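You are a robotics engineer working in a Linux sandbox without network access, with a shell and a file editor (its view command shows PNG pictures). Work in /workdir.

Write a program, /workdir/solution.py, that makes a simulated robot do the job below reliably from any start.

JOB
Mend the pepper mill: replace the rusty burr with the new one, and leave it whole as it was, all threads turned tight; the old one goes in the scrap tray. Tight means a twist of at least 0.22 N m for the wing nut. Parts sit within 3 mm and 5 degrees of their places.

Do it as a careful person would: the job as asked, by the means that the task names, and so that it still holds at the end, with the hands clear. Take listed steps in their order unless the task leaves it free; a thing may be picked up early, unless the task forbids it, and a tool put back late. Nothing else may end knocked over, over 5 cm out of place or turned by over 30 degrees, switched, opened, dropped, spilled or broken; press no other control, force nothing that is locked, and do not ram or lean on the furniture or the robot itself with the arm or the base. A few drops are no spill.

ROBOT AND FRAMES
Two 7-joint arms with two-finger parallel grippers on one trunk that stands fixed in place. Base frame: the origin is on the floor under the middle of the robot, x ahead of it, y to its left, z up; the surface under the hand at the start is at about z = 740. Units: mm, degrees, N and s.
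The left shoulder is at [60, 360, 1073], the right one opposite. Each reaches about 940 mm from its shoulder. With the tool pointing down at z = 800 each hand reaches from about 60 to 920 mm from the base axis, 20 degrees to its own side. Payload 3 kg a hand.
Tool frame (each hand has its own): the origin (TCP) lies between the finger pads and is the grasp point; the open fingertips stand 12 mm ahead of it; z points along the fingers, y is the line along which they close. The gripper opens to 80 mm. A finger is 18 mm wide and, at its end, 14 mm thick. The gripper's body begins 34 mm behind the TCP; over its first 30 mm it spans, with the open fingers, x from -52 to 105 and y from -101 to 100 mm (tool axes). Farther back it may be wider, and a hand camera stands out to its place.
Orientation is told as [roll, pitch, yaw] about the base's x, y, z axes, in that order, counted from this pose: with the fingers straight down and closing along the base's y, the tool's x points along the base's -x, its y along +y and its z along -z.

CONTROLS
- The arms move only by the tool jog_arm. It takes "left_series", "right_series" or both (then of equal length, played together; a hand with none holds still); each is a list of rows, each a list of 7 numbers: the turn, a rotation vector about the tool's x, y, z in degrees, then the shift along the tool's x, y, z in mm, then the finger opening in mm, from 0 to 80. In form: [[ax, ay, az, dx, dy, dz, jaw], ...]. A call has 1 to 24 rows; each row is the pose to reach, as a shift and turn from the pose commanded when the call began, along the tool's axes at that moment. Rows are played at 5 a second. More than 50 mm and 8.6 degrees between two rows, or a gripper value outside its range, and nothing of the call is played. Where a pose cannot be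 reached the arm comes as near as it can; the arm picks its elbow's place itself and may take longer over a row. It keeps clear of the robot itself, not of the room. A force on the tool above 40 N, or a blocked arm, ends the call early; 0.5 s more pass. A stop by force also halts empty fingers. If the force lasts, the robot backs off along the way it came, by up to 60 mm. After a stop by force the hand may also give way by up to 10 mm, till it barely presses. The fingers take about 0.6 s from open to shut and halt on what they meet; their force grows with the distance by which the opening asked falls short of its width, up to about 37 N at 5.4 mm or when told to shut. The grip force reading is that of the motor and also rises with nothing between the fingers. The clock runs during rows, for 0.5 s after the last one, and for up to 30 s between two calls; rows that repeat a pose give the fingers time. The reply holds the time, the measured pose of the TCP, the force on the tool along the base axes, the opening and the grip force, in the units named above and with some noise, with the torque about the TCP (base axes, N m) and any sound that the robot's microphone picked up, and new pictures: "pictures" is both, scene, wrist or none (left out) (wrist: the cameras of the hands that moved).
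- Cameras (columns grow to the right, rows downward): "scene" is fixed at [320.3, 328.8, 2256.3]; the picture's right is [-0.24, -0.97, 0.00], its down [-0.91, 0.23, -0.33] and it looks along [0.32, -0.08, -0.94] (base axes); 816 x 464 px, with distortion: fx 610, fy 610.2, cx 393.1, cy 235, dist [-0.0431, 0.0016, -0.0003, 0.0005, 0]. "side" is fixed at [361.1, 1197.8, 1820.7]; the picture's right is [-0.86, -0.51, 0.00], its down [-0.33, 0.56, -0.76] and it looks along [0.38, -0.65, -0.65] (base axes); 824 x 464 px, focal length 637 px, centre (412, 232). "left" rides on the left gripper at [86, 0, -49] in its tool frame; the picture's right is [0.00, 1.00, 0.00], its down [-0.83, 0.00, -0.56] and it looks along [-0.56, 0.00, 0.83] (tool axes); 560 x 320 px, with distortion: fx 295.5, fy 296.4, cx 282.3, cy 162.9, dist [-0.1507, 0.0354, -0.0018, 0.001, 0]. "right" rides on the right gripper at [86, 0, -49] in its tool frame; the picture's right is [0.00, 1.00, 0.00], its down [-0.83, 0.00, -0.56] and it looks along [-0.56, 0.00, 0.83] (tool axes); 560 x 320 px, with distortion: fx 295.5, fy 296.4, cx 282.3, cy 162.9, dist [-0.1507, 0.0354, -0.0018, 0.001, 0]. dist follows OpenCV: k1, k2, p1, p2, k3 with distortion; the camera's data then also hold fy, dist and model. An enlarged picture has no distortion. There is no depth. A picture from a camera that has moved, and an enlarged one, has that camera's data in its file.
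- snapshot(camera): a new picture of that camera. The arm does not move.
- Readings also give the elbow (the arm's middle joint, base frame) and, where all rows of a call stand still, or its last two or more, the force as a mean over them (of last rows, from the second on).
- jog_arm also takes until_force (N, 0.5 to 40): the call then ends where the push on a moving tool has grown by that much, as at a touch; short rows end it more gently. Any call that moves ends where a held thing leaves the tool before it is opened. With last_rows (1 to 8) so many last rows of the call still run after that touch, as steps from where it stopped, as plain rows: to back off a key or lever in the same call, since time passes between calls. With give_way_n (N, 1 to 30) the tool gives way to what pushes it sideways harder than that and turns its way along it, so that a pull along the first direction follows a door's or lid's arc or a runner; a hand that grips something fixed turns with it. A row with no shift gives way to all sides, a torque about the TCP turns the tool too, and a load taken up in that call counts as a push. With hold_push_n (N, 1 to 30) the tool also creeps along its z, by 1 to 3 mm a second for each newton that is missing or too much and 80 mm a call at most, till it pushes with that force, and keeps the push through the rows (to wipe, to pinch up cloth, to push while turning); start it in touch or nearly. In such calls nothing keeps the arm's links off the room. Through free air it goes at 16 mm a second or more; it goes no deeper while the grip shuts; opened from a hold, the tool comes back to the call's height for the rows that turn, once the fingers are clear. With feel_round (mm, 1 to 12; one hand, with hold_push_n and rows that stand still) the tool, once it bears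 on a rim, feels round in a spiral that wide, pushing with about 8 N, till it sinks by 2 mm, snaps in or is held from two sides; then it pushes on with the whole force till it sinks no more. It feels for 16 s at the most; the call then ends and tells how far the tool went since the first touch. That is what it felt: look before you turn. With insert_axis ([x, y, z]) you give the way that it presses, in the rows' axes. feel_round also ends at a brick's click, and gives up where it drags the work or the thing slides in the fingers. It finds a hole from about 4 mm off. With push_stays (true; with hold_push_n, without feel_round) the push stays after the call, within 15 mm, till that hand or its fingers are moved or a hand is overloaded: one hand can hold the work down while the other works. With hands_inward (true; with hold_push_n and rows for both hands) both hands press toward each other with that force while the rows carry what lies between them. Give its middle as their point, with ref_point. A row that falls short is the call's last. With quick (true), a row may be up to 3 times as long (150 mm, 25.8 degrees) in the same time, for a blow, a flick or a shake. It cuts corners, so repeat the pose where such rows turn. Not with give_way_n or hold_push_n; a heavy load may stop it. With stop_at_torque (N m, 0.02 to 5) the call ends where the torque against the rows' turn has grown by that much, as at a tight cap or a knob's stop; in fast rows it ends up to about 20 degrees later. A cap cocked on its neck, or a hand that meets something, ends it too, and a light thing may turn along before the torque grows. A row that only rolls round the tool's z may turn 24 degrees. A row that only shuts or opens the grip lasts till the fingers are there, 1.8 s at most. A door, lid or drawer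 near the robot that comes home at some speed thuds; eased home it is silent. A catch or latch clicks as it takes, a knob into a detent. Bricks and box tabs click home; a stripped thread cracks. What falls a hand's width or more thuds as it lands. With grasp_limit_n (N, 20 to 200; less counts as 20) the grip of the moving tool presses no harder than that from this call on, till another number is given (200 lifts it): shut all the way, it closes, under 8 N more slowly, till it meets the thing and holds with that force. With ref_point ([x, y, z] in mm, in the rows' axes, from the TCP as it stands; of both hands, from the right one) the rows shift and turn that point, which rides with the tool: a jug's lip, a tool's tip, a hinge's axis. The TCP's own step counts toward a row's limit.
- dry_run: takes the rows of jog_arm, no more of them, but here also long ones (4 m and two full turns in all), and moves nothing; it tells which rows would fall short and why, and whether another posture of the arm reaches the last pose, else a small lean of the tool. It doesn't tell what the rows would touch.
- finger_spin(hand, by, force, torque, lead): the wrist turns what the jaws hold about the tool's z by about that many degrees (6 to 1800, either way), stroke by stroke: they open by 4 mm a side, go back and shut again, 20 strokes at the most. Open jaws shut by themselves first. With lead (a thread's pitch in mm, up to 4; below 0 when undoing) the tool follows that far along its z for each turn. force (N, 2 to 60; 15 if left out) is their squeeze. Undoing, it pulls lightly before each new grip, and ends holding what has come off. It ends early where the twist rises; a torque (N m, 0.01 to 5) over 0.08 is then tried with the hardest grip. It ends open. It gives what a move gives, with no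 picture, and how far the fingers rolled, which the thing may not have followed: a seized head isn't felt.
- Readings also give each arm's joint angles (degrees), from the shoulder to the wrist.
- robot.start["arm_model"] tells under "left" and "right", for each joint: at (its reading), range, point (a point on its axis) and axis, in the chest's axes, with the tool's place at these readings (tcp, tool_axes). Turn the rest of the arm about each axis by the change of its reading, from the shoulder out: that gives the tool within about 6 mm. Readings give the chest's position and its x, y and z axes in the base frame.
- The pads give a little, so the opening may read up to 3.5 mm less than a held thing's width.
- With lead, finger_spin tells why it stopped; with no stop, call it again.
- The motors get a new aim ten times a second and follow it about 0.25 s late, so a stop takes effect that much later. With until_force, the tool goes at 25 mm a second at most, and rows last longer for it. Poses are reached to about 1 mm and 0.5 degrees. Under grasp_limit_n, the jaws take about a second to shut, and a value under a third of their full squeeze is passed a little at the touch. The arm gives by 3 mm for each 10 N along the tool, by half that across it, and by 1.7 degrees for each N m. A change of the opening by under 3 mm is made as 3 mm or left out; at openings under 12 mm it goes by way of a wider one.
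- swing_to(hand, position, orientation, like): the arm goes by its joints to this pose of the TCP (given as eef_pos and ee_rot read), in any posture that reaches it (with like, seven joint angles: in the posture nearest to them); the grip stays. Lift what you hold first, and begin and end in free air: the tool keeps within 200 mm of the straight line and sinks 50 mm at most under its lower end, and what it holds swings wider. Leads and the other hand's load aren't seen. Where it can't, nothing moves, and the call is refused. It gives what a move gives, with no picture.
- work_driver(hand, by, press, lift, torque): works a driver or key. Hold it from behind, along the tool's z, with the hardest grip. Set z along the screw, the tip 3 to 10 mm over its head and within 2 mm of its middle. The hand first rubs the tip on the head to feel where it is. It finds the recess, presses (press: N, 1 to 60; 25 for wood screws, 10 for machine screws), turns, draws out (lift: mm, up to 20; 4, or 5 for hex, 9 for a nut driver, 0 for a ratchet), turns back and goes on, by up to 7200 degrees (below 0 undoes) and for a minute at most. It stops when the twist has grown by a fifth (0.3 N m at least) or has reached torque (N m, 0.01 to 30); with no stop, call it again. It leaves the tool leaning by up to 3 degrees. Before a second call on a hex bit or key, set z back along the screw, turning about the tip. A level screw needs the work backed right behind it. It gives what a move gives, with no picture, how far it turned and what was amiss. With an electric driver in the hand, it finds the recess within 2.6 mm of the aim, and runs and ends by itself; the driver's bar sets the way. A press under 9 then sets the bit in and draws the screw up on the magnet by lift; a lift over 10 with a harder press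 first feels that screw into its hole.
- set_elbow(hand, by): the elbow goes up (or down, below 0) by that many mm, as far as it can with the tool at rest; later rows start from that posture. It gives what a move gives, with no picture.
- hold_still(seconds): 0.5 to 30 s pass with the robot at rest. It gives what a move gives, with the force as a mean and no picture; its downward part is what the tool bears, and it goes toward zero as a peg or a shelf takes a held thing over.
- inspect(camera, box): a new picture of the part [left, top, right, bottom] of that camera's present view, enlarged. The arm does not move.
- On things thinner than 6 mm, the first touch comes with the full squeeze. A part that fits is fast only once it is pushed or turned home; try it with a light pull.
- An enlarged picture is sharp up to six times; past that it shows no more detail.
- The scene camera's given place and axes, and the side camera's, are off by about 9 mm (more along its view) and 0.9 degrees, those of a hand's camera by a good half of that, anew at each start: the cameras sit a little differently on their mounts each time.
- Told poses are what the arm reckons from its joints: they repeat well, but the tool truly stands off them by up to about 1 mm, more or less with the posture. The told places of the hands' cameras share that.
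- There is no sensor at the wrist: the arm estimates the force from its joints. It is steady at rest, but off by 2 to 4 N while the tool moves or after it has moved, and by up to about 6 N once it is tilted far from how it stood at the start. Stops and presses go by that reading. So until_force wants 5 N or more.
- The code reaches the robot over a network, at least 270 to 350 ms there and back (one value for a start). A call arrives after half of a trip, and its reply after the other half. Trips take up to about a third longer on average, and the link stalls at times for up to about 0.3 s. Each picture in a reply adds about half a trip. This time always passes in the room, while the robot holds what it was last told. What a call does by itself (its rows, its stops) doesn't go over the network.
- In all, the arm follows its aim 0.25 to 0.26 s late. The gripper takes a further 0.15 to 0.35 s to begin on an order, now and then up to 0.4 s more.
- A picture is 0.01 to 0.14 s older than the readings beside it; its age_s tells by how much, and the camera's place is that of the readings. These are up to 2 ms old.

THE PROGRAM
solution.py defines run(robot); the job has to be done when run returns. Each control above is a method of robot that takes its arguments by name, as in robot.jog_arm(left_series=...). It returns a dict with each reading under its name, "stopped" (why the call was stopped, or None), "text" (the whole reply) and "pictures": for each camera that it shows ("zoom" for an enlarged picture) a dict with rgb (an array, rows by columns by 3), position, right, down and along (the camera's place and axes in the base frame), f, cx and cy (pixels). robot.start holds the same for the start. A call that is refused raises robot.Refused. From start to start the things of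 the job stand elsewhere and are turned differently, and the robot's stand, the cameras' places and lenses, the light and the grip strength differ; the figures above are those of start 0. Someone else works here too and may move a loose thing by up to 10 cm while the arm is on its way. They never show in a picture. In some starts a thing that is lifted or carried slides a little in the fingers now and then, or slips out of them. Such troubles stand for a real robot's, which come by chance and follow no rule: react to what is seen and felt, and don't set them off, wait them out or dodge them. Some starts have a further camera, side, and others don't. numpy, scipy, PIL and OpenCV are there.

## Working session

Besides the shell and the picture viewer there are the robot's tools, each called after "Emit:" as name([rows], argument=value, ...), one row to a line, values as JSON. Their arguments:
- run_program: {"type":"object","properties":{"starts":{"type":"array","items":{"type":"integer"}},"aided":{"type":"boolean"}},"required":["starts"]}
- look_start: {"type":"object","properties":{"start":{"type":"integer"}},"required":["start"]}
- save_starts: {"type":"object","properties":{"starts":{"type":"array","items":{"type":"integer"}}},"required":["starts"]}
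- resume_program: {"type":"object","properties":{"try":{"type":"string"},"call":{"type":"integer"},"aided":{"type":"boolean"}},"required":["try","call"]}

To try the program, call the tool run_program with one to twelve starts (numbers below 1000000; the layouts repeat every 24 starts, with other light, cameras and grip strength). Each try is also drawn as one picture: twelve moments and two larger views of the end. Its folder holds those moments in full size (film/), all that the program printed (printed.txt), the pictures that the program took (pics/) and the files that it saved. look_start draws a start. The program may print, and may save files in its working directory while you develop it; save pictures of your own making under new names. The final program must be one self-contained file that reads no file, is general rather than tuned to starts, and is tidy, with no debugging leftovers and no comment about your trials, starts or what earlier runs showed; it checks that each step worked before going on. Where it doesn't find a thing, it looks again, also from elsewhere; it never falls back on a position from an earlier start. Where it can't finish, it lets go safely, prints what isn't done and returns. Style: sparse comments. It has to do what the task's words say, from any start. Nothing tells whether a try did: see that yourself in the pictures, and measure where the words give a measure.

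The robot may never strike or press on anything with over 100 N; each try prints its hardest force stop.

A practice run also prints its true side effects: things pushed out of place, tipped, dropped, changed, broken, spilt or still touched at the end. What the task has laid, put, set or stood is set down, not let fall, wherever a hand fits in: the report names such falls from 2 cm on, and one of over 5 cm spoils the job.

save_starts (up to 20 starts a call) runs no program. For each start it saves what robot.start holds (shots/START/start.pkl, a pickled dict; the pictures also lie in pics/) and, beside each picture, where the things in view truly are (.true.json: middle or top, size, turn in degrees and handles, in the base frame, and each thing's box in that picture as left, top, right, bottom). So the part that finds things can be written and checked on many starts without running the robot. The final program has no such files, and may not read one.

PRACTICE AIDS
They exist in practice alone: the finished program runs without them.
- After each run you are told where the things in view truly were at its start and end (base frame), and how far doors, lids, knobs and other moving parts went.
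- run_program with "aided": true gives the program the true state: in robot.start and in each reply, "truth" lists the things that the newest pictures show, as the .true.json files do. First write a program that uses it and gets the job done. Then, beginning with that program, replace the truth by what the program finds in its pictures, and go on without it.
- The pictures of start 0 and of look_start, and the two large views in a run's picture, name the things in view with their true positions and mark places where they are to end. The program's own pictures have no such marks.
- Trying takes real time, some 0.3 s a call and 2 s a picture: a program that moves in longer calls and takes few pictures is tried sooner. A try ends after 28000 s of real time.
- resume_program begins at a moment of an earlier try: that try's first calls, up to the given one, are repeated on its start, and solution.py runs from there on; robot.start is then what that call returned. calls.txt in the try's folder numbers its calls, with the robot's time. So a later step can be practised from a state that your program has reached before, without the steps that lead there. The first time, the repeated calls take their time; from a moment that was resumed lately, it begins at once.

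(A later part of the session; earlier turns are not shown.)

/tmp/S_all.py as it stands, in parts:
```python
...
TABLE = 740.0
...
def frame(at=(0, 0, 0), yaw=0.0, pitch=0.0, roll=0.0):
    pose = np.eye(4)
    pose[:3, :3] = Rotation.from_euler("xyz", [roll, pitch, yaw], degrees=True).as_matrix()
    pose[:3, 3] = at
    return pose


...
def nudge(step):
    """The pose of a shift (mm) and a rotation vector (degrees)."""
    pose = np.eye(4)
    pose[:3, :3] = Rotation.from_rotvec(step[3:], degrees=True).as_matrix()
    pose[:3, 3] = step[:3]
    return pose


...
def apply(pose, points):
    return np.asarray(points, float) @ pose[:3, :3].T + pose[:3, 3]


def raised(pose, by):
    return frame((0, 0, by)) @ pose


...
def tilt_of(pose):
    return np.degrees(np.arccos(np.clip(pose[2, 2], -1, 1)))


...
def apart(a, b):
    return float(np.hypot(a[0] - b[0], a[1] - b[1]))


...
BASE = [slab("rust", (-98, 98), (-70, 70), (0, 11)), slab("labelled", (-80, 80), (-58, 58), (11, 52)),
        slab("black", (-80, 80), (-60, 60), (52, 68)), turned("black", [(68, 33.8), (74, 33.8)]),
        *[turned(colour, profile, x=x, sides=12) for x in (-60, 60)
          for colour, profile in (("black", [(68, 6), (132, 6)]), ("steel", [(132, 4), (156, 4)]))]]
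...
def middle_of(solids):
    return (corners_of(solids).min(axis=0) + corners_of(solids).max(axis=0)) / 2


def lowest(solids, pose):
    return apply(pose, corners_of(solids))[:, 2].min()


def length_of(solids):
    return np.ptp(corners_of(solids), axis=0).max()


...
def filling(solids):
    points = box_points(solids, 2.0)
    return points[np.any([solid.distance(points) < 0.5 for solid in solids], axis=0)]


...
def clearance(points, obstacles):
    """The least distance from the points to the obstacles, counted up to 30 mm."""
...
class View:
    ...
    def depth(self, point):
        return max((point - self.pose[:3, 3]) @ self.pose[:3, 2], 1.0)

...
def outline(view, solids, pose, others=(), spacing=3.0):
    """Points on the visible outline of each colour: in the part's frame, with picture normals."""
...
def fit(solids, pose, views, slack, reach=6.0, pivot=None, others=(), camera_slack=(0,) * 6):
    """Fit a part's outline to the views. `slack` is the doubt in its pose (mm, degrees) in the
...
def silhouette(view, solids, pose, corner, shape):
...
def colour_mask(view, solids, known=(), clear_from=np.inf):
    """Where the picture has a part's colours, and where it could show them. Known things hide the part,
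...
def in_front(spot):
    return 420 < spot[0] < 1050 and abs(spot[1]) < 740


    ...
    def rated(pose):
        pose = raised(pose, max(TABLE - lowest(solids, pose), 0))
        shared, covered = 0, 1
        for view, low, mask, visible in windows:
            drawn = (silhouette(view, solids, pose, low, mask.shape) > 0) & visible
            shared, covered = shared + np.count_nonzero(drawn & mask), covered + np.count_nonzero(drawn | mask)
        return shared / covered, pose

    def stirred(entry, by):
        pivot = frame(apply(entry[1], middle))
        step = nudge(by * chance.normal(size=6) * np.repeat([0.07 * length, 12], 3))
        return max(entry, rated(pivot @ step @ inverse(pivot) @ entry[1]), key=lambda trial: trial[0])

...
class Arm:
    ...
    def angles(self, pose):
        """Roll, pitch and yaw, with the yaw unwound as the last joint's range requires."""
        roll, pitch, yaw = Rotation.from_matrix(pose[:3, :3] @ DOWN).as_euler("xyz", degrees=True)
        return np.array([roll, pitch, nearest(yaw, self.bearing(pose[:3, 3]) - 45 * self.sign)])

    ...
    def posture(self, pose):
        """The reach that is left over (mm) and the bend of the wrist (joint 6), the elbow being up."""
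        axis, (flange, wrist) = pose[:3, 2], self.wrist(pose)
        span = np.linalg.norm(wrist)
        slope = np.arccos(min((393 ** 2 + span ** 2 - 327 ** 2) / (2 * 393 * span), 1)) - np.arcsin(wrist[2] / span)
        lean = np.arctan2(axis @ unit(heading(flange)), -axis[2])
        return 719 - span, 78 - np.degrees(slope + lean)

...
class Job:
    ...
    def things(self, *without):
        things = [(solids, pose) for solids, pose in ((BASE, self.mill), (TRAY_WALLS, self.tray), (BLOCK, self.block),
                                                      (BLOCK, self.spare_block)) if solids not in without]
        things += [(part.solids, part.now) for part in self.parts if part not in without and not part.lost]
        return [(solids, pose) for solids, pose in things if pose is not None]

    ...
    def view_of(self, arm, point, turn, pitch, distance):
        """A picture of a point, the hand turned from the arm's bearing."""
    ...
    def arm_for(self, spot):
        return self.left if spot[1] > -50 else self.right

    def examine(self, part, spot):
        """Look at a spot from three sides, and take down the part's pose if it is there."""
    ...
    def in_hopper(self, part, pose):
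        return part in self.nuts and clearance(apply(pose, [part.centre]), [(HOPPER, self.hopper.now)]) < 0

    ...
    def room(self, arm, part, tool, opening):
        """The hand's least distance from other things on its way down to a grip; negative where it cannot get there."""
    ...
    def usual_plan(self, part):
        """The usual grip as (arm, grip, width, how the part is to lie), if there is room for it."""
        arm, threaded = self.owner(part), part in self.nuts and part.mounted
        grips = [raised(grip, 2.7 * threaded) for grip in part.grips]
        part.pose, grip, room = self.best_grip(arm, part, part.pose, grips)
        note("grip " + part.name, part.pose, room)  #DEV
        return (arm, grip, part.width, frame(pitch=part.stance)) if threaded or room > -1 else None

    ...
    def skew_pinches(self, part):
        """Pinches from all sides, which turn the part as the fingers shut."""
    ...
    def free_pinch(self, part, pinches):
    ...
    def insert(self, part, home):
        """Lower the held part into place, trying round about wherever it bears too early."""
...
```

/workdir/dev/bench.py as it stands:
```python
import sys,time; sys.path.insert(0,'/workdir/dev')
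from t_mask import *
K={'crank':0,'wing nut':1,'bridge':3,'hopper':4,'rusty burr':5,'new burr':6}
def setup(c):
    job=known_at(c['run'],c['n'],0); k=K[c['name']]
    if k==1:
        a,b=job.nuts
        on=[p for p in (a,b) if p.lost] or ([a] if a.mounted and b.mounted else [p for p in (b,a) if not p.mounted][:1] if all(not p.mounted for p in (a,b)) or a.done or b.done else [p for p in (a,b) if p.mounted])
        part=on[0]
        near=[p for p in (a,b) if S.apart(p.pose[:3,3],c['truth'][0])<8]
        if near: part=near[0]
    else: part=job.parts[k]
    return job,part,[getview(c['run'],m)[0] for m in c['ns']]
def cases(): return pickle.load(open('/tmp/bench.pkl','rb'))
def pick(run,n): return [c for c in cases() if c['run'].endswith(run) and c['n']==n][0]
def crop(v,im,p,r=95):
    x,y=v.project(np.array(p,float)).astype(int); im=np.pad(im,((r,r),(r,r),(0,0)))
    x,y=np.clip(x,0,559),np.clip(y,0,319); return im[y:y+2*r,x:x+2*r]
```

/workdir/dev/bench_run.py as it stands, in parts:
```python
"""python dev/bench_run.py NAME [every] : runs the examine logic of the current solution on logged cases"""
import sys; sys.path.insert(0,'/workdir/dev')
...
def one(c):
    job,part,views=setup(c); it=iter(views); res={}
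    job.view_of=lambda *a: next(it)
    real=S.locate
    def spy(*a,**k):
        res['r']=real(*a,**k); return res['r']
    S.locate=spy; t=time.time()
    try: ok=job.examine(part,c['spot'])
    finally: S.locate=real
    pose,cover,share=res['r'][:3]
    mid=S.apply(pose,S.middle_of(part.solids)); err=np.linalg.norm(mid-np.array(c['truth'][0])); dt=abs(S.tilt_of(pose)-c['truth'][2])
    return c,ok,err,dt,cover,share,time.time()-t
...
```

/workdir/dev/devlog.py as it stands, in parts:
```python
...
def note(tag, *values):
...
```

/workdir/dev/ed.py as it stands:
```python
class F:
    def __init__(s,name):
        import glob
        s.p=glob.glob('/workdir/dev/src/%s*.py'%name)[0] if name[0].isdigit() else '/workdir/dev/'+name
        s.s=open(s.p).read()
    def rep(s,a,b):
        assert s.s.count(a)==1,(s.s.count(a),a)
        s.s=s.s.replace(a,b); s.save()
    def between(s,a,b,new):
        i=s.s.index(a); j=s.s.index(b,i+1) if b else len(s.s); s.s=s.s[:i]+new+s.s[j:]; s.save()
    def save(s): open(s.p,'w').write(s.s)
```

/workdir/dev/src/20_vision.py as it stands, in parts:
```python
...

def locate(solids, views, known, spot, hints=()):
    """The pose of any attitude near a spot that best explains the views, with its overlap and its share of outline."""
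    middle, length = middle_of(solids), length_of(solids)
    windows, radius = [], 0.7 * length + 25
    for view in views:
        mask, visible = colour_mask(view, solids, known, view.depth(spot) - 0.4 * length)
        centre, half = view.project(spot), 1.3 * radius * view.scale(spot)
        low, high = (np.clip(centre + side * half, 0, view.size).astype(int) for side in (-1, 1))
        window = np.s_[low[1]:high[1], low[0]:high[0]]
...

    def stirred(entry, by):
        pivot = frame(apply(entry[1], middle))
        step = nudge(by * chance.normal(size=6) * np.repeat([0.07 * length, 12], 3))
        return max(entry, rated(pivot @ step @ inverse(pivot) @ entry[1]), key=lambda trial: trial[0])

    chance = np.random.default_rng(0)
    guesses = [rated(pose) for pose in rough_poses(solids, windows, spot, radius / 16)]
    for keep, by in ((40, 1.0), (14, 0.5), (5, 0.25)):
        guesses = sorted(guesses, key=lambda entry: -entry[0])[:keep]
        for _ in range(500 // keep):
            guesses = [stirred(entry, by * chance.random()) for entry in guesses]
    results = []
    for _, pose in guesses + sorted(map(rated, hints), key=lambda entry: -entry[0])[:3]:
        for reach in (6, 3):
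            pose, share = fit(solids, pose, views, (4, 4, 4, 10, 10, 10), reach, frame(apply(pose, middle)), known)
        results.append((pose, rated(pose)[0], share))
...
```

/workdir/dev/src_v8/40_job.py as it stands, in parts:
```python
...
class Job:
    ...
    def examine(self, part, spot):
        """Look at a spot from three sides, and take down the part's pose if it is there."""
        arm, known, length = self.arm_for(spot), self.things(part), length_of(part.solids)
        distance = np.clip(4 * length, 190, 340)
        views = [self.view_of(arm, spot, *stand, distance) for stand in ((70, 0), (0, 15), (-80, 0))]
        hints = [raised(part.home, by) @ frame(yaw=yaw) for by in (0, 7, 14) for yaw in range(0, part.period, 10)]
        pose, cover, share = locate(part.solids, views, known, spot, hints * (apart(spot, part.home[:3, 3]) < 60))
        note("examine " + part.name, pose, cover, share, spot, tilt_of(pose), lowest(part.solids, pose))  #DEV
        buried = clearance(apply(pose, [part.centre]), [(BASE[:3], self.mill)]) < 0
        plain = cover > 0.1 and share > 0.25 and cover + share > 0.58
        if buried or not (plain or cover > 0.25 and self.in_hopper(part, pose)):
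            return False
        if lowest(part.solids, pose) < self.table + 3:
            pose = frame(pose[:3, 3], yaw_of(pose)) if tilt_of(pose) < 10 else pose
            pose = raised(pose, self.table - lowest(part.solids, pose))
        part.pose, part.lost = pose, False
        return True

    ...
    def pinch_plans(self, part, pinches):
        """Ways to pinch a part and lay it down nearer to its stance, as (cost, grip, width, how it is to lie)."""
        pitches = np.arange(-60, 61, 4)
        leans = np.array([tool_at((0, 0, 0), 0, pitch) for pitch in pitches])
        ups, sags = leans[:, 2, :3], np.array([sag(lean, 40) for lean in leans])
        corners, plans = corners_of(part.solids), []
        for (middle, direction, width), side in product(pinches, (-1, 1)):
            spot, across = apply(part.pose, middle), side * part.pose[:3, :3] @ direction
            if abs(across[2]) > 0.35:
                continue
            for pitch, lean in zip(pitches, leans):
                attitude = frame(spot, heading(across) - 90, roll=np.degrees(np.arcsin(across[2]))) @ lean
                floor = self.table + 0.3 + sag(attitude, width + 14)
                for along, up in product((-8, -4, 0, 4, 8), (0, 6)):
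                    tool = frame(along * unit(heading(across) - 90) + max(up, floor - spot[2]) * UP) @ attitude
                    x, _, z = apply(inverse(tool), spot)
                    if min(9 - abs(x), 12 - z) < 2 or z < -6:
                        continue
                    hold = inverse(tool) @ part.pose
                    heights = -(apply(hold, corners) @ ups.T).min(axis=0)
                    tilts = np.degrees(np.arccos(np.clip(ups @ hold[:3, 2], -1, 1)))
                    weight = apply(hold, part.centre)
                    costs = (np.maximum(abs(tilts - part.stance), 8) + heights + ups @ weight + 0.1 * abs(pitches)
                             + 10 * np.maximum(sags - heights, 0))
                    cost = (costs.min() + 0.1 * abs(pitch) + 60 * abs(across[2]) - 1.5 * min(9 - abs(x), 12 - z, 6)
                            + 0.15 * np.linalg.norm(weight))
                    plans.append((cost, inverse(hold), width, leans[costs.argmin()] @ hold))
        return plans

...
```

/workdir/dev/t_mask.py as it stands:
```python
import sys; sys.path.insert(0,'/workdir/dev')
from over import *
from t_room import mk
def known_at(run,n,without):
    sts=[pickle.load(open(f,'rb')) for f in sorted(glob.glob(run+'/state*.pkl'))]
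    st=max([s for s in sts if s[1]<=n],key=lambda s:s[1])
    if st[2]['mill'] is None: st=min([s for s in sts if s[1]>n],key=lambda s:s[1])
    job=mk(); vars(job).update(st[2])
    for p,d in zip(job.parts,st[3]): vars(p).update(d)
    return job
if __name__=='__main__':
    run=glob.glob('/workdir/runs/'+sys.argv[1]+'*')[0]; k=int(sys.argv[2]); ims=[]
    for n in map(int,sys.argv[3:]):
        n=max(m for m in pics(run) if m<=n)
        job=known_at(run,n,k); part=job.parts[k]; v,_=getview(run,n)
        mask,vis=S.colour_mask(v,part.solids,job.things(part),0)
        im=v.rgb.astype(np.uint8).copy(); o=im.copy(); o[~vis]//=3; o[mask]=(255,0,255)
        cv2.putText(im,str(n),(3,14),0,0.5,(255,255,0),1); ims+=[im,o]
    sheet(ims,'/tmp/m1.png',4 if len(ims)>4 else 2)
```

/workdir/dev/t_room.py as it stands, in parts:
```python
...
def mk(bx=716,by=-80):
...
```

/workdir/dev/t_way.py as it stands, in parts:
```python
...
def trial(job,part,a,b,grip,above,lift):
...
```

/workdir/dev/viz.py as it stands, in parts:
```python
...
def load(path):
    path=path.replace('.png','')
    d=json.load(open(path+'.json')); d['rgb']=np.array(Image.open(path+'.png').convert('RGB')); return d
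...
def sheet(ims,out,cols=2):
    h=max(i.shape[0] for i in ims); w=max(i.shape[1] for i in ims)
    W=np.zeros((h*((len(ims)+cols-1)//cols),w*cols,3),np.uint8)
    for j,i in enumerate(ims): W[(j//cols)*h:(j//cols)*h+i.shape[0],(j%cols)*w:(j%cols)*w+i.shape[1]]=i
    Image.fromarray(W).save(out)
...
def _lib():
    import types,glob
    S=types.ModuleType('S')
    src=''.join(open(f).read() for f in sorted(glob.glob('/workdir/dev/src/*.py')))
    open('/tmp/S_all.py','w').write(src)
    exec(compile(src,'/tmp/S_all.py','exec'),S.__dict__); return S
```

```bash
cd /workdir; export OMP_NUM_THREADS=1 OPENBLAS_NUM_THREADS=1
sed -i "s|glob.glob('/workdir/dev/src/\*.py')|glob.glob('/workdir/dev/%s/*.py'%__import__('os').environ.get('SRC','src'))|" dev/viz.py
cat > dev/bench_few.py <<'E'
import sys; sys.path.insert(0,'/workdir/dev')
from bench_run import *
S.note=lambda *a:None
cs=[pick(a.split('/')[0],int(a.split('/')[1])) for a in sys.argv[1:]]
with Pool(2) as p:
    for c,ok,err,dt,cover,share,t in p.map(one,cs): print(c['name'],c['run'][14:],c['n'],'ok' if ok else 'no','err %.1f dtilt %.0f cover %.2f share %.2f'%(err,dt,cover,share),'spot off %.0f'%np.linalg.norm(c['spot']-c['truth'][0]),c['truth'][:3])
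E
L="035_start0/204 035_start11/298 037_start10/160 033_start6/111 033_start6/145 033_start7/319 035_start5/144 037_start10/444 037_start4/137 042_start63/99 046_start56/177"
SRC=src_v8 python dev/bench_few.py $L
python - <<'E'
import pickle,numpy as np,collections
R=pickle.load(open('/tmp/bo_a.pkl','rb'))+pickle.load(open('/tmp/bo_b.pkl','rb'))
D=collections.defaultdict(list)
for c,ok,err,dt,cover,share,t in R:
    if err<6 and dt<15: D[c['name']].append((round(float(cover+share),2),round(float(cover),2),round(float(share),2)))
for k,v in D.items(): print(k,len(v),sorted(v)[:6])
E
```

```text
rusty burr 035_start0 204 no err 125.4 dtilt 52 cover 0.13 share 0.30 spot off 162 [(670.0, 75.0, 753.0), -101.0, 97]
bridge 035_start11 298 ok err 2.3 dtilt 0 cover 0.85 share 0.99 spot off 11 [(627.0, 173.0, 751.0), -95.0, 180]
bridge 037_start10 160 no err 290.4 dtilt 37 cover 0.09 share 0.10 spot off 213 [(628.0, 123.0, 752.0), -41.0, 90]
wing nut 033_start6 111 no err 66.6 dtilt 60 cover 0.00 share 0.00 spot off 67 ((800.0, 180.0, 900.0), 81.0, 0)
wing nut 033_start6 145 no err 66.8 dtilt 60 cover 0.00 share 0.00 spot off 67 ((800.0, 60.0, 892.0), -90.0, 0)
wing nut 033_start7 319 ok err 6.7 dtilt 70 cover 0.57 share 0.71 spot off 4 ((720.0, 418.0, 760.0), 98.0, 0)
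wing nut 035_start5 144 ok err 1.6 dtilt 9 cover 0.51 share 0.00 spot off 34 [(784.0, 116.0, 847.0), 117.0, 114]
wing nut 037_start10 444 ok err 1.8 dtilt 5 cover 0.48 share 0.72 spot off 86 [(846.0, 186.0, 818.0), 178.0, 0]
wing nut 037_start4 137 no err 57.0 dtilt 64 cover 0.01 share 0.00 spot off 86 [(755.0, 70.0, 818.0), 73.0, 0]
wing nut 042_start63 99 no err 1.8 dtilt 29 cover 0.00 share 0.49 spot off 5 [(649.0, 421.0, 748.0), 58.0, 96]
wing nut 046_start56 177 no err 37.5 dtilt 38 cover 0.23 share 0.34 spot off 7 [(640.0, 434.0, 748.0), 147.0, 96]
bridge 45 [(1.19, 0.68, 0.51), (1.47, 0.82, 0.65), (1.48, 0.83, 0.66), (1.49, 0.8, 0.69), (1.7, 0.72, 0.98), (1.72, 0.73, 0.99)]
rusty burr 43 [(1.32, 0.65, 0.68), (1.35, 0.65, 0.7), (1.44, 0.67, 0.77), (1.49, 0.68, 0.81), (1.5, 0.68, 0.82), (1.54, 0.7, 0.83)]
crank 47 [(1.2, 0.33, 0.87), (1.22, 0.33, 0.89), (1.28, 0.38, 0.9), (1.49, 0.57, 0.92), (1.55, 0.67, 0.87), (1.58, 0.67, 0.91)]
hopper 29 [(1.59, 0.78, 0.82), (1.71, 0.83, 0.88), (1.73, 0.83, 0.9), (1.73, 0.83, 0.9), (1.73, 0.84, 0.89), (1.75, 0.82, 0.93)]
wing nut 150 [(0.62, 0.62, 0.0), (1.02, 0.42, 0.6), (1.14, 0.5, 0.64), (1.14, 0.52, 0.62), (1.15, 0.51, 0.64), (1.16, 0.51, 0.65)]
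```

```bash
cd /workdir; python - <<'E'
import sys; sys.path.insert(0,'dev')
from ed import F
f=F('20')
f.rep('''def locate(solids,''','''def varied(guesses, count):
    """The best of some (worth, pose) pairs, no two of the same attitude."""
    kept = []
    for worth, pose in sorted(guesses, key=lambda entry: -entry[0]):
        if len(kept) < count and all(np.sum(pose[:3, :3] * other[:3, :3]) < 2.9 for _, other in kept):
            kept.append((worth, pose))
    return kept


def locate(solids,''')
f.between("    for keep, by in ((40, 1.0)",None,'''    for keep, by in ((40, 1.0), (16, 0.5), (6, 0.25)):
        guesses = varied(guesses, keep)
        for _ in range(600 // keep):
            guesses = [stirred(entry, by * chance.random()) for entry in guesses]
    results, body = [], filling(solids)
    for _, pose in guesses + sorted(map(rated, hints), key=lambda entry: -entry[0])[:3]:
        for reach in (6, 3):
            pose, share = fit(solids, pose, views, (4, 4, 4, 10, 10, 10), reach, frame(apply(pose, middle)), known)
        afloat = min(lowest(solids, pose) - TABLE, max(clearance(apply(pose, body), known), 0))
        results.append((pose, rated(pose)[0], share / (1 + (afloat / 10) ** 2)))
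    return max(results, key=lambda result: result[1] + 0.5 * result[2])
''')
f=F('40')
f.between('''        arm, known, length = self.arm_for(spot), self.things(part), length_of(part.solids)''','''        if lowest(part.solids, pose) < self.table + 3:''','''        known, length = self.things(part), length_of(part.solids)
        distance = np.clip(4 * length, 190, 340)
        hints = [raised(part.home, by) @ frame(yaw=yaw) for by in (0, 7, 14) for yaw in range(0, part.period, 10)]
        for _ in range(2):
            views = [self.view_of(self.arm_for(spot), spot, *stand, distance) for stand in ((70, 0), (0, 15), (-80, 0))]
            pose, cover, share = locate(part.solids, views, known, spot, hints * (apart(spot, part.home[:3, 3]) < 60))
            note("examine " + part.name, pose, cover, share, spot, tilt_of(pose), lowest(part.solids, pose))  #DEV
            aim, spot = spot, apply(pose, middle_of(part.solids))
            central = np.linalg.norm(spot - aim) < 0.3 * length + 20
            if central or cover < 0.15 or not in_front(spot):
                break
        buried = clearance(apply(pose, [part.centre]), [(BASE[:3], self.mill)]) < 0
        plain = cover > 0.15 and share > 0.25 and cover + share > 0.64
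        if buried or not (central and plain or cover > 0.25 and self.in_hopper(part, pose)):
            return False
''')
f=F('bench_run.py')
f.rep("it=iter(views)","it=__import__('itertools').cycle(views)")
E
export OMP_NUM_THREADS=1 OPENBLAS_NUM_THREADS=1
L="035_start0/204 035_start11/298 037_start10/160 033_start6/111 033_start6/145 033_start7/319 035_start5/144 037_start10/444 037_start4/137 042_start63/99 046_start56/177"
python dev/bench_few.py $L; time python dev/bench_run.py "new burr"
```

```text
rusty burr 035_start0 204 no err 1.0 dtilt 1 cover 0.72 share 0.96 spot off 162 [(670.0, 75.0, 753.0), -101.0, 97]
bridge 035_start11 298 ok err 3.6 dtilt 38 cover 0.82 share 0.83 spot off 11 [(627.0, 173.0, 751.0), -95.0, 180]
bridge 037_start10 160 ok err 2.1 dtilt 0 cover 0.66 share 0.91 spot off 213 [(628.0, 123.0, 752.0), -41.0, 90]
wing nut 033_start6 111 ok err 0.6 dtilt 1 cover 0.61 share 0.70 spot off 67 ((800.0, 180.0, 900.0), 81.0, 0)
wing nut 033_start6 145 ok err 0.8 dtilt 2 cover 0.34 share 0.49 spot off 67 ((800.0, 60.0, 892.0), -90.0, 0)
wing nut 033_start7 319 ok err 6.9 dtilt 71 cover 0.57 share 0.68 spot off 4 ((720.0, 418.0, 760.0), 98.0, 0)
wing nut 035_start5 144 no err 7.4 dtilt 54 cover 0.00 share 0.00 spot off 34 [(784.0, 116.0, 847.0), 117.0, 114]
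wing nut 037_start10 444 ok err 1.5 dtilt 3 cover 0.72 share 0.73 spot off 86 [(846.0, 186.0, 818.0), 178.0, 0]
wing nut 037_start4 137 ok err 1.1 dtilt 1 cover 0.68 share 0.64 spot off 86 [(755.0, 70.0, 818.0), 73.0, 0]
wing nut 042_start63 99 no err 9.4 dtilt 25 cover 0.00 share 0.38 spot off 5 [(649.0, 421.0, 748.0), 58.0, 96]
wing nut 046_start56 177 ok err 42.0 dtilt 96 cover 0.45 share 0.93 spot off 7 [(640.0, 434.0, 748.0), 147.0, 96]
OK    new burr 035_start10 309 err 1.2 dtilt 0 cover 0.54 share 0.61 (was 0.44 0.62) 5.4s
OK    new burr 035_start10 338 err 0.8 dtilt 1 cover 0.64 share 0.81 (was 0.53 0.84) 5.4s
OK    new burr 035_start2 234 err 2.3 dtilt 0 cover 0.23 share 0.70 (was 0.15 0.70) 5.9s
OK    new burr 035_start2 242 err 2.9 dtilt 0 cover 0.27 share 0.73 (was 0.15 0.73) 6.0s
OK    new burr 035_start2 248 err 2.3 dtilt 1 cover 0.22 share 0.72 (was 0.16 0.72) 11.9s
OK    new burr 035_start2 256 err 1.6 dtilt 1 cover 0.23 share 0.75 (was 0.21 0.19) 10.7s
OK    new burr 035_start2 271 err 1.9 dtilt 0 cover 0.19 share 0.76 (was 0.16 0.27) 11.3s
OK    new burr 037_start12 219 err 1.1 dtilt 1 cover 0.57 share 0.72 (was 0.50 0.72) 6.1s
OK    new burr 037_start12 246 err 0.3 dtilt 1 cover 0.74 share 0.87 (was 0.62 0.86) 5.4s
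OK    new burr 037_start3 220 err 1.3 dtilt 1 cover 0.45 share 0.30 (was 0.31 0.30) 5.6s
OK    new burr 037_start3 228 err 1.6 dtilt 2 cover 0.49 share 0.34 (was 0.34 0.33) 5.4s
OK    new burr 037_start3 235 err 1.5 dtilt 0 cover 0.48 share 0.35 (was 0.07 0.29) 11.4s
OK    new burr 037_start3 275 err 1.4 dtilt 1 cover 0.51 share 0.29 (was 0.25 0.27) 14.0s
OK    new burr 037_start3 281 err 1.4 dtilt 1 cover 0.61 share 0.41 (was 0.03 0.14) 13.0s
OK    new burr 037_start3 304 err 1.8 dtilt 1 cover 0.51 share 0.38 (was 0.36 0.38) 6.4s
OK    new burr 037_start3 310 err 1.5 dtilt 0 cover 0.49 share 0.38 (was 0.33 0.37) 5.7s
OK    new burr 037_start3 320 err 1.8 dtilt 1 cover 0.60 share 0.40 (was 0.03 0.18) 12.8s
OK    new burr 037_start3 434 err 1.4 dtilt 1 cover 0.48 share 0.31 (was 0.33 0.30) 6.1s
OK    new burr 037_start3 508 err 1.3 dtilt 0 cover 0.49 share 0.33 (was 0.08 0.24) 12.1s
OK    new burr 037_start3 592 err 1.6 dtilt 1 cover 0.65 share 0.36 (was 0.03 0.20) 12.1s
OK    new burr 040_start3 221 err 1.7 dtilt 1 cover 0.30 share 0.52 (was 0.14 0.33) 6.0s
OK    new burr 040_start3 229 err 2.4 dtilt 1 cover 0.27 share 0.53 (was 0.14 0.27) 5.8s
OK    new burr 040_start3 244 err 1.4 dtilt 1 cover 0.29 share 0.52 (was 0.28 0.55) 11.2s
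OK    new burr 054_start7 225 err 3.2 dtilt 1 cover 0.30 share 0.49 (was 0.09 0.27) 10.6s
OK    new burr 054_start7 233 err 3.2 dtilt 1 cover 0.28 share 0.43 (was 0.09 0.26) 6.5s
OK    new burr 054_start7 247 err 2.9 dtilt 2 cover 0.30 share 0.53 (was 0.16 0.31) 10.9s
OK    new burr 054_start7 253 err 2.2 dtilt 1 cover 0.33 share 0.57 (was 0.07 0.41) 11.1s
OK    new burr 054_start7 261 err 2.7 dtilt 1 cover 0.27 share 0.46 (was 0.09 0.24) 6.2s
OK    new burr 054_start7 268 err 4.9 dtilt 6 cover 0.58 share 0.39 (was 0.07 0.23) 10.7s
OK    new burr 054_start7 279 err 2.2 dtilt 1 cover 0.35 share 0.53 (was 0.17 0.24) 11.0s
OK    new burr 054_start7 294 err 2.7 dtilt 1 cover 0.34 share 0.51 (was 0.16 0.22) 12.4s
OK    new burr 054_start7 317 err 2.2 dtilt 1 cover 0.36 share 0.54 (was 0.17 0.53) 11.3s
[(('new burr', 'OK'), 32), (('new burr', 'none'), 24)] time 7.9
none max [(np.float64(0.14), np.float64(0.35)), (np.float64(0.18), np.float64(0.32)), (np.float64(0.21), np.float64(0.3)), (np.float64(0.13), np.float64(0.39)), (np.float64(0.22), np.float64(0.37)), (np.float64(0.21), np.float64(0.39))]
real	3m53.024s
user	7m11.297s
sys	0m2.125s
```

```bash
cd /workdir; python - <<'E'
import sys; sys.path.insert(0,'dev')
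from ed import F
f=F('20')
f.between("    def stirred(entry, by):","    guesses = [rated(pose) for pose in rough_poses",'''    def stirred(entry, by):
        step = nudge(by * steps * chance.normal(size=6) * (chance.random(6) < 0.45))
        return max(entry, rated(entry[1] @ frame(middle) @ step @ frame(-middle)), key=lambda trial: trial[0])

    chance, body = np.random.default_rng(0), filling(solids)
    levers = [np.linalg.norm(np.cross(body - middle, axis), axis=1).max() for axis in np.eye(3)]
    steps = 0.08 * length * np.append(np.ones(3), np.degrees(1 / np.array(levers)))
''')
f.rep("    results, body = [], filling(solids)\n","    results = []\n")
f.rep("range(600 // keep)","range(800 // keep)")
f=F('40')
f.rep('''        for _ in range(2):
            views = [self.view_of(self.arm_for(spot)''','''        for _ in range(3):
            views = [self.view_of(self.arm_for(spot)''')
f.rep('''            if central or cover < 0.15 or not in_front(spot):
''','''            sunk = cover > 0.25 and self.in_hopper(part, pose)
            if central or sunk or cover < 0.15 or not in_front(spot):
''')
f.rep("central and plain or cover > 0.25 and self.in_hopper(part, pose))","central and plain or sunk)")
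E
export OMP_NUM_THREADS=1 OPENBLAS_NUM_THREADS=1
L="035_start0/204 035_start11/298 037_start10/160 033_start6/111 033_start6/145 035_start5/144 037_start10/444 037_start4/137"
python dev/bench_few.py $L
(python dev/bench_run.py "crank,bridge,rusty burr" 1; cp /tmp/bench_out.pkl /tmp/bo_a.pkl; python dev/bench_run.py "new burr" | grep -v ^OK;  cp /tmp/bench_out.pkl /tmp/bo_c.pkl; python dev/bench_run.py "wing nut,hopper" 2; cp /tmp/bench_out.pkl /tmp/bo_b.pkl) > /tmp/bench_all.txt 2>&1; cat /tmp/bench_all.txt
```

```text
rusty burr 035_start0 204 ok err 1.0 dtilt 1 cover 0.73 share 0.96 spot off 162 [(670.0, 75.0, 753.0), -101.0, 97]
bridge 035_start11 298 ok err 2.4 dtilt 1 cover 0.85 share 0.98 spot off 11 [(627.0, 173.0, 751.0), -95.0, 180]
bridge 037_start10 160 ok err 2.1 dtilt 0 cover 0.66 share 0.91 spot off 213 [(628.0, 123.0, 752.0), -41.0, 90]
wing nut 033_start6 111 ok err 0.6 dtilt 1 cover 0.60 share 0.70 spot off 67 ((800.0, 180.0, 900.0), 81.0, 0)
wing nut 033_start6 145 ok err 1.0 dtilt 5 cover 0.33 share 0.51 spot off 67 ((800.0, 60.0, 892.0), -90.0, 0)
wing nut 035_start5 144 ok err 0.7 dtilt 9 cover 0.50 share 0.00 spot off 34 [(784.0, 116.0, 847.0), 117.0, 114]
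wing nut 037_start10 444 ok err 2.0 dtilt 6 cover 0.72 share 0.69 spot off 86 [(846.0, 186.0, 818.0), 178.0, 0]
wing nut 037_start4 137 ok err 0.9 dtilt 2 cover 0.70 share 0.59 spot off 86 [(755.0, 70.0, 818.0), 73.0, 0]
Still running in the background as job /tmp/bash_jobs.1000/4e827a24d8f7 (pid 13335).
```

```bash
cat /tmp/bench_all.txt
```

```text
FALSE bridge 033_start6 384 err 12.6 dtilt 176 cover 0.68 share 0.55 (was 0.68 0.56) 3.8s
FALSE bridge 035_start12 590 err 12.4 dtilt 178 cover 0.82 share 0.74 (was 0.80 0.67) 3.2s
[(('bridge', 'FALSE'), 2), (('bridge', 'OK'), 45), (('crank', 'OK'), 49), (('crank', 'none'), 22), (('rusty burr', 'OK'), 44)] time 4.1
none max [(np.float64(0.44), 0.0), (np.float64(0.44), 0.0), (np.float64(0.04), np.float64(0.4)), (np.float64(0.44), np.float64(0.01)), (np.float64(0.46), np.float64(0.01)), (np.float64(0.48), np.float64(0.06))]
[(('new burr', 'OK'), 32), (('new burr', 'none'), 24)] time 7.6
none max [(np.float64(0.13), np.float64(0.36)), (np.float64(0.21), np.float64(0.36)), (np.float64(0.22), np.float64(0.35)), (np.float64(0.23), np.float64(0.34)), (np.float64(0.1), np.float64(0.48)), (np.float64(0.1), np.float64(0.49))]
FALSE wing nut 033_start6 252 err 7.7 dtilt 95 cover 0.52 share 0.67 (was 0.12 0.22) 8.7s
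FALSE wing nut 033_start6 271 err 7.2 dtilt 98 cover 0.58 share 0.71 (was 0.32 0.00) 8.2s
FALSE wing nut 033_start7 319 err 6.4 dtilt 69 cover 0.58 share 0.71 (was 0.52 0.64) 3.8s
FALSE wing nut 037_start0 205 err 9.6 dtilt 41 cover 0.38 share 0.00 (was 0.31 0.00) 2.9s
MISS  wing nut 037_start2 296 err 22.1 dtilt 7 cover 0.14 share 0.00 (was 0.08 0.00) 3.1s
FALSE wing nut 041_start0 188 err 2.7 dtilt 21 cover 0.48 share 0.00 (was 0.48 0.00) 2.9s
MISS  wing nut 042_start63 99 err 9.4 dtilt 25 cover 0.00 share 0.38 (was 0.79 0.97) 3.9s
FALSE wing nut 046_start56 177 err 42.0 dtilt 96 cover 0.45 share 0.93 (was 0.51 0.71) 7.5s
MISS  wing nut 054_start63 96 err 9.0 dtilt 45 cover 0.00 share 0.50 (was 0.86 0.93) 3.7s
[(('hopper', 'OK'), 45), (('wing nut', 'FALSE'), 6), (('wing nut', 'MISS'), 3), (('wing nut', 'OK'), 229), (('wing nut', 'none'), 10)] time 4.5
none max [(np.float64(0.0), np.float64(0.0)), (np.float64(0.0), np.float64(0.0)), (np.float64(0.0), np.float64(0.14)), (np.float64(0.14), 0.0), (np.float64(0.1), np.float64(0.17)), (np.float64(0.12), np.float64(0.19))]
```

```bash
cd /workdir; cat > /tmp/v4.py <<'E'
import sys; sys.path.insert(0,'/workdir/dev')
from bench import *
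from multiprocessing import Pool
S.note=lambda *a:None
def one(a):
    c=pick(a.split('/')[0],int(a.split('/')[1])); job,part,views=setup(c); known=job.things(part)
    real=S.fit; out=[]
    def spy(*x,**k):
        r=real(*x,**k)
        if x[4]==3: out.append('tilt %.0f low %.0f share %.2f'%(S.tilt_of(r[0]),S.lowest(part.solids,r[0]),r[1]))
        return r
    S.fit=spy
    pose,cover,share=S.locate(part.solids,views,known,c['spot'])[:3]; ims=[]; S.fit=real
    mid=S.apply(pose,S.middle_of(part.solids))
    for v in views:
        mask,vis=S.colour_mask(v,part.solids,known,v.depth(c['spot'])-0.4*S.length_of(part.solids))
        d=S.silhouette(v,part.solids,pose,(0,0),mask.shape)>0
        im=v.rgb.astype(np.uint8).copy(); o=im.copy(); o[~vis]//=3; o[mask]=(255,0,255)
        cs,_=cv2.findContours(d.astype(np.uint8),cv2.RETR_EXTERNAL,cv2.CHAIN_APPROX_NONE); cv2.drawContours(o,cs,-1,(0,255,255),1)
        ims+=[crop(v,im,mid,115),crop(v,o,mid,115)]
    print(a,c['truth'],'mid',mid.round(),'%.2f %.2f'%(cover,share),out,flush=True)
    return ims
with Pool(2) as p: R=p.map(one,sys.argv[1:])
sheet(sum(R,[]),'/tmp/m1.png',6)
E
export OMP_NUM_THREADS=1 OPENBLAS_NUM_THREADS=1; python /tmp/v4.py 033_start6/384 035_start12/590 033_start6/252 037_start2/296 054_start63/96
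```

```text
033_start6/384 ((800.0, 120.0, 883.0), -90.0, 0, (872.0, 894.0)) mid [800. 120. 870.] 0.68 0.55 ['tilt 176 low 859 share 0.55', 'tilt 1 low 871 share 0.53', 'tilt 170 low 858 share 0.50', 'tilt 1 low 871 share 0.50', 'tilt 7 low 870 share 0.47', 'tilt 1 low 871 share 0.51']
035_start12/590 [(801.0, 120.0, 883.0), -90.0, 0, (872.0, 894.0)] mid [801. 120. 871.] 0.82 0.74 ['tilt 146 low 857 share 0.60', 'tilt 0 low 872 share 0.66', 'tilt 179 low 860 share 0.65', 'tilt 0 low 872 share 0.65', 'tilt 145 low 857 share 0.60', 'tilt 178 low 859 share 0.74']
037_start2/296 [(811.0, 118.0, 843.0), 74.0, 55, (824.0, 861.0)] mid [808. 136. 856.] 0.14 0.00 ['tilt 48 low 842 share 0.00', 'tilt 71 low 824 share 0.00', 'tilt 31 low 839 share 0.00', 'tilt 58 low 830 share 0.00', 'tilt 61 low 828 share 0.00', 'tilt 111 low 821 share 0.00']
033_start6/252 ((800.0, 60.0, 900.0), 57.0, 0, (889.0, 910.0)) mid [799.  59. 899.] 0.48 0.66 ['tilt 95 low 874 share 0.63', 'tilt 20 low 886 share 0.66', 'tilt 92 low 876 share 0.61', 'tilt 3 low 888 share 0.66', 'tilt 112 low 874 share 0.66', 'tilt 92 low 875 share 0.58']
054_start63/96 [(618.0, 405.0, 747.0), 38.0, 120, (734.0, 760.0)] mid [618. 398. 753.] 0.00 0.50 ['tilt 58 low 738 share 0.52', 'tilt 75 low 737 share 0.54', 'tilt 99 low 735 share 0.32', 'tilt 117 low 738 share 0.23', 'tilt 116 low 737 share 0.25', 'tilt 120 low 736 share 0.31']
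```

View /tmp/m1.png

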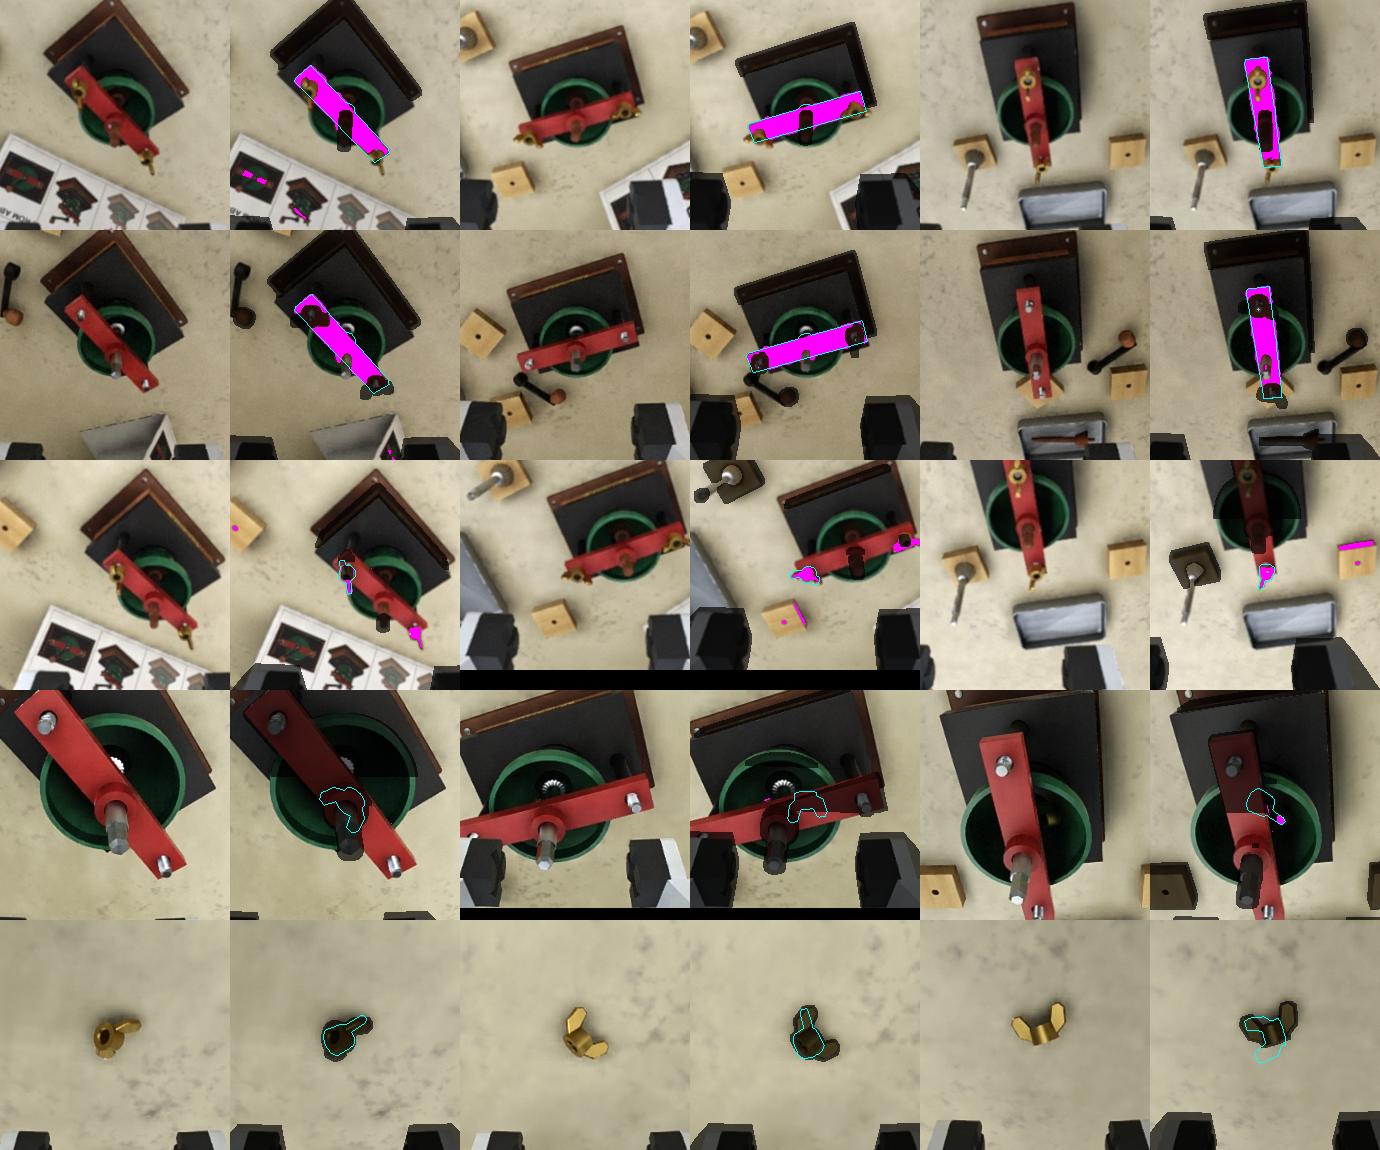

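```bash
cd /workdir; python - <<'E'
import sys; sys.path.insert(0,'dev')
from ed import F
f=F('20')
f.between("    results = []\n    for _, pose in guesses +",None,'''    results, hinted = [], sorted(map(rated, hints), key=lambda entry: -entry[0])[:3]
    for index, (_, pose) in enumerate(hinted + guesses):
        for reach in (6, 3):
            pose, share = fit(solids, pose, views, (4, 4, 4, 10, 10, 10), reach, frame(apply(pose, middle)), known)
        afloat = min(lowest(solids, pose) - TABLE, max(clearance(apply(pose, body), known), 0))
        cover, share = rated(pose)[0], share / (1 + (afloat / 10) ** 2)
        results.append((cover + 0.5 * share + 0.1 * (index < len(hinted)), pose, cover, share))
    return max(results, key=lambda result: result[0])[1:]
''')
f.rep('''    """The pose of any attitude near a spot that best explains the views, with its overlap and its share of outline."""''',
'''    """The pose of any attitude near a spot that best explains the views, with its overlap and its share of outline.
    Hinted poses count for a little more, and poses that rest on nothing for less."""''')
E
export OMP_NUM_THREADS=1 OPENBLAS_NUM_THREADS=1
python dev/bench_few.py 033_start6/384 035_start12/590 033_start6/252 033_start6/271 054_start7/225 040_start3/221 037_start3/220 035_start2/234
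cat > /tmp/v5.py <<'E'
import sys; sys.path.insert(0,'/workdir/dev')
from bench import *
S.note=lambda *a:None
for a in (('054_start7',233),('037_start3',220),('040_start3',221)):
    c=pick(*a); job,part,views=setup(c); it=__import__('itertools').cycle(views); job.view_of=lambda *a: next(it)
    print(a,job.examine(part,c['spot']),S.apply(part.pose,[(0,0,0),(0,0,136)]).round())
    t=time.time()
    for name,plan in (('usual',job.usual_plan(part)),('pinch',job.free_pinch(part,part.pinches)),('skew',job.free_pinch(part,job.skew_pinches(part)))):
        if plan is None: print('  ',name,None); continue
        arm,grip=plan[:2]; tool=part.pose@grip
        print('  ',name,arm.side,tool[:3,3].round(),arm.angles(tool).round(),'grip at',grip[:3,3].round(),'room %.1f'%job.room(arm,part,tool,plan[2]+16),np.round(arm.posture(tool)))
E
python /tmp/v5.py
```

```text
bridge 033_start6 384 ok err 0.6 dtilt 1 cover 0.68 share 0.51 spot off 11 ((800.0, 120.0, 883.0), -90.0, 0)
bridge 035_start12 590 ok err 0.6 dtilt 0 cover 0.83 share 0.66 spot off 4 [(801.0, 120.0, 883.0), -90.0, 0]
wing nut 033_start6 252 ok err 1.0 dtilt 1 cover 0.49 share 0.64 spot off 45 ((800.0, 60.0, 900.0), 57.0, 0)
wing nut 033_start6 271 ok err 0.5 dtilt 3 cover 0.57 share 0.70 spot off 68 ((800.0, 180.0, 900.0), 81.0, 0)
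new burr 054_start7 225 ok err 3.0 dtilt 1 cover 0.30 share 0.49 spot off 77 [(840.0, 57.0, 819.0), 177.0, 105]
new burr 040_start3 221 ok err 1.6 dtilt 1 cover 0.30 share 0.51 spot off 54 [(767.0, 99.0, 876.0), -79.0, 0]
new burr 037_start3 220 ok err 1.3 dtilt 1 cover 0.45 share 0.30 spot off 16 [(803.0, 120.0, 824.0), -54.0, 96]
new burr 035_start2 234 ok err 2.3 dtilt 0 cover 0.23 share 0.70 spot off 22 [(800.0, 120.0, 861.0), -79.0, 0]
('054_start7', 233) True [[816. 116. 841.]
 [866.  -5. 803.]]
   usual None
   pinch None
   skew None
('037_start3', 220) True [[747.  85. 832.]
 [861. 157. 816.]]
   usual None
   pinch left [796. 116. 832.] [   1.   -4. -148.] grip at [ 6.  3. 58.] room 2.3 [24. 63.]
   skew left [780. 105. 833.] [ 0.  0. 90.] grip at [ 4.  3. 39.] room 5.8 [43. 57.]
('040_start3', 221) True [[769.  99. 808.]
 [768. 100. 944.]]
   usual left [768. 100. 912.] [ -0. -26.  -9.] grip at [  0.   0. 104.] room 21.9 [132.  20.]
   pinch left [766.  96. 869.] [ -1. -56.  61.] grip at [-1. -4. 61.] room 3.6 [56. 56.]
   skew left [769.  99. 854.] [ -0. -60.  10.] grip at [ 0. -0. 46.] room 4.6 [155. -24.]
```

```bash
cd /workdir; cat > dev/t_plate.py <<'E'
"""share of parts lying on the mill's plate for which a grip plan exists"""
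import sys; sys.path.insert(0,'/workdir/dev')
from t_room import *
from multiprocessing import Pool
def scene():
    job=mk()
    for p,xy in zip(job.covers,((700,570),(640,470),(640,390),(630,250),(780,305))): p.pose=S.frame((*xy,740),-90)
    job.rusty.pose=S.frame((880,-195,762),180,97)
    return job
def one(seed):
    r=np.random.default_rng(seed); job=scene(); part=job.burr; body=S.filling(part.solids)
    if seed==0: part.pose=S.frame((816,116,841),-67.5,106)
    else:
      for _ in range(200):
        c=np.array([800+r.uniform(-55,55),120+r.uniform(-75,75),860])
        pose=S.frame(c,r.uniform(0,360),97)@S.frame((0,0,-47))
        while S.clearance(S.apply(S.raised(pose,-1),body),[(S.BASE[:4],job.mill)])>0: pose=S.raised(pose,-1)
        if S.clearance(S.apply(pose,body),[(S.BASE,job.mill)])>-0.5: break
      part.pose=pose
    t=time.time()
    for name,f in (('usual',lambda:job.usual_plan(part)),('pinch',lambda:job.free_pinch(part,part.pinches)),('skew',lambda:job.free_pinch(part,job.skew_pinches(part)))):
        plan=f()
        if plan: tool=part.pose@plan[1]; return name,plan[0].side,S.apply(part.pose,[(0,0,0),(0,0,136)]).round().tolist(),plan[0].angles(tool).round(),'%.0fs'%(time.time()-t)
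    return 'NONE','',S.apply(part.pose,[(0,0,0),(0,0,136)]).round().tolist(),'','%.0fs'%(time.time()-t)
if __name__=='__main__':
    with Pool(2) as p: R=p.map(one,range(int(sys.argv[1])),1)
    import collections; print(collections.Counter(r[0] for r in R))
    for r in R:
        if r[0]=='NONE' or r is R[0] or len(sys.argv)>2: print(*r)
E
export OMP_NUM_THREADS=1 OPENBLAS_NUM_THREADS=1; time python dev/t_plate.py 40; sed -i 's/if abs(across\[2\]) > 0.35:/if abs(across[2]) > 0.7:/' dev/src/40_job.py; time python dev/t_plate.py 40 v
```

```text
Counter({'pinch': 18, 'skew': 9, 'usual': 9, 'NONE': 4})
NONE  [[816.0, 116.0, 841.0], [866.0, -5.0, 804.0]]  72s
NONE  [[891.0, 70.0, 836.0], [771.0, 133.0, 819.0]]  121s
NONE  [[850.0, 144.0, 830.0], [811.0, 15.0, 813.0]]  101s
NONE  [[739.0, 132.0, 832.0], [863.0, 79.0, 815.0]]  140s
Still running in the background as job /tmp/bash_jobs.1000/f61cc561886f (pid 13759).
real	8m19.190s
user	16m8.207s
sys	0m0.870s
```

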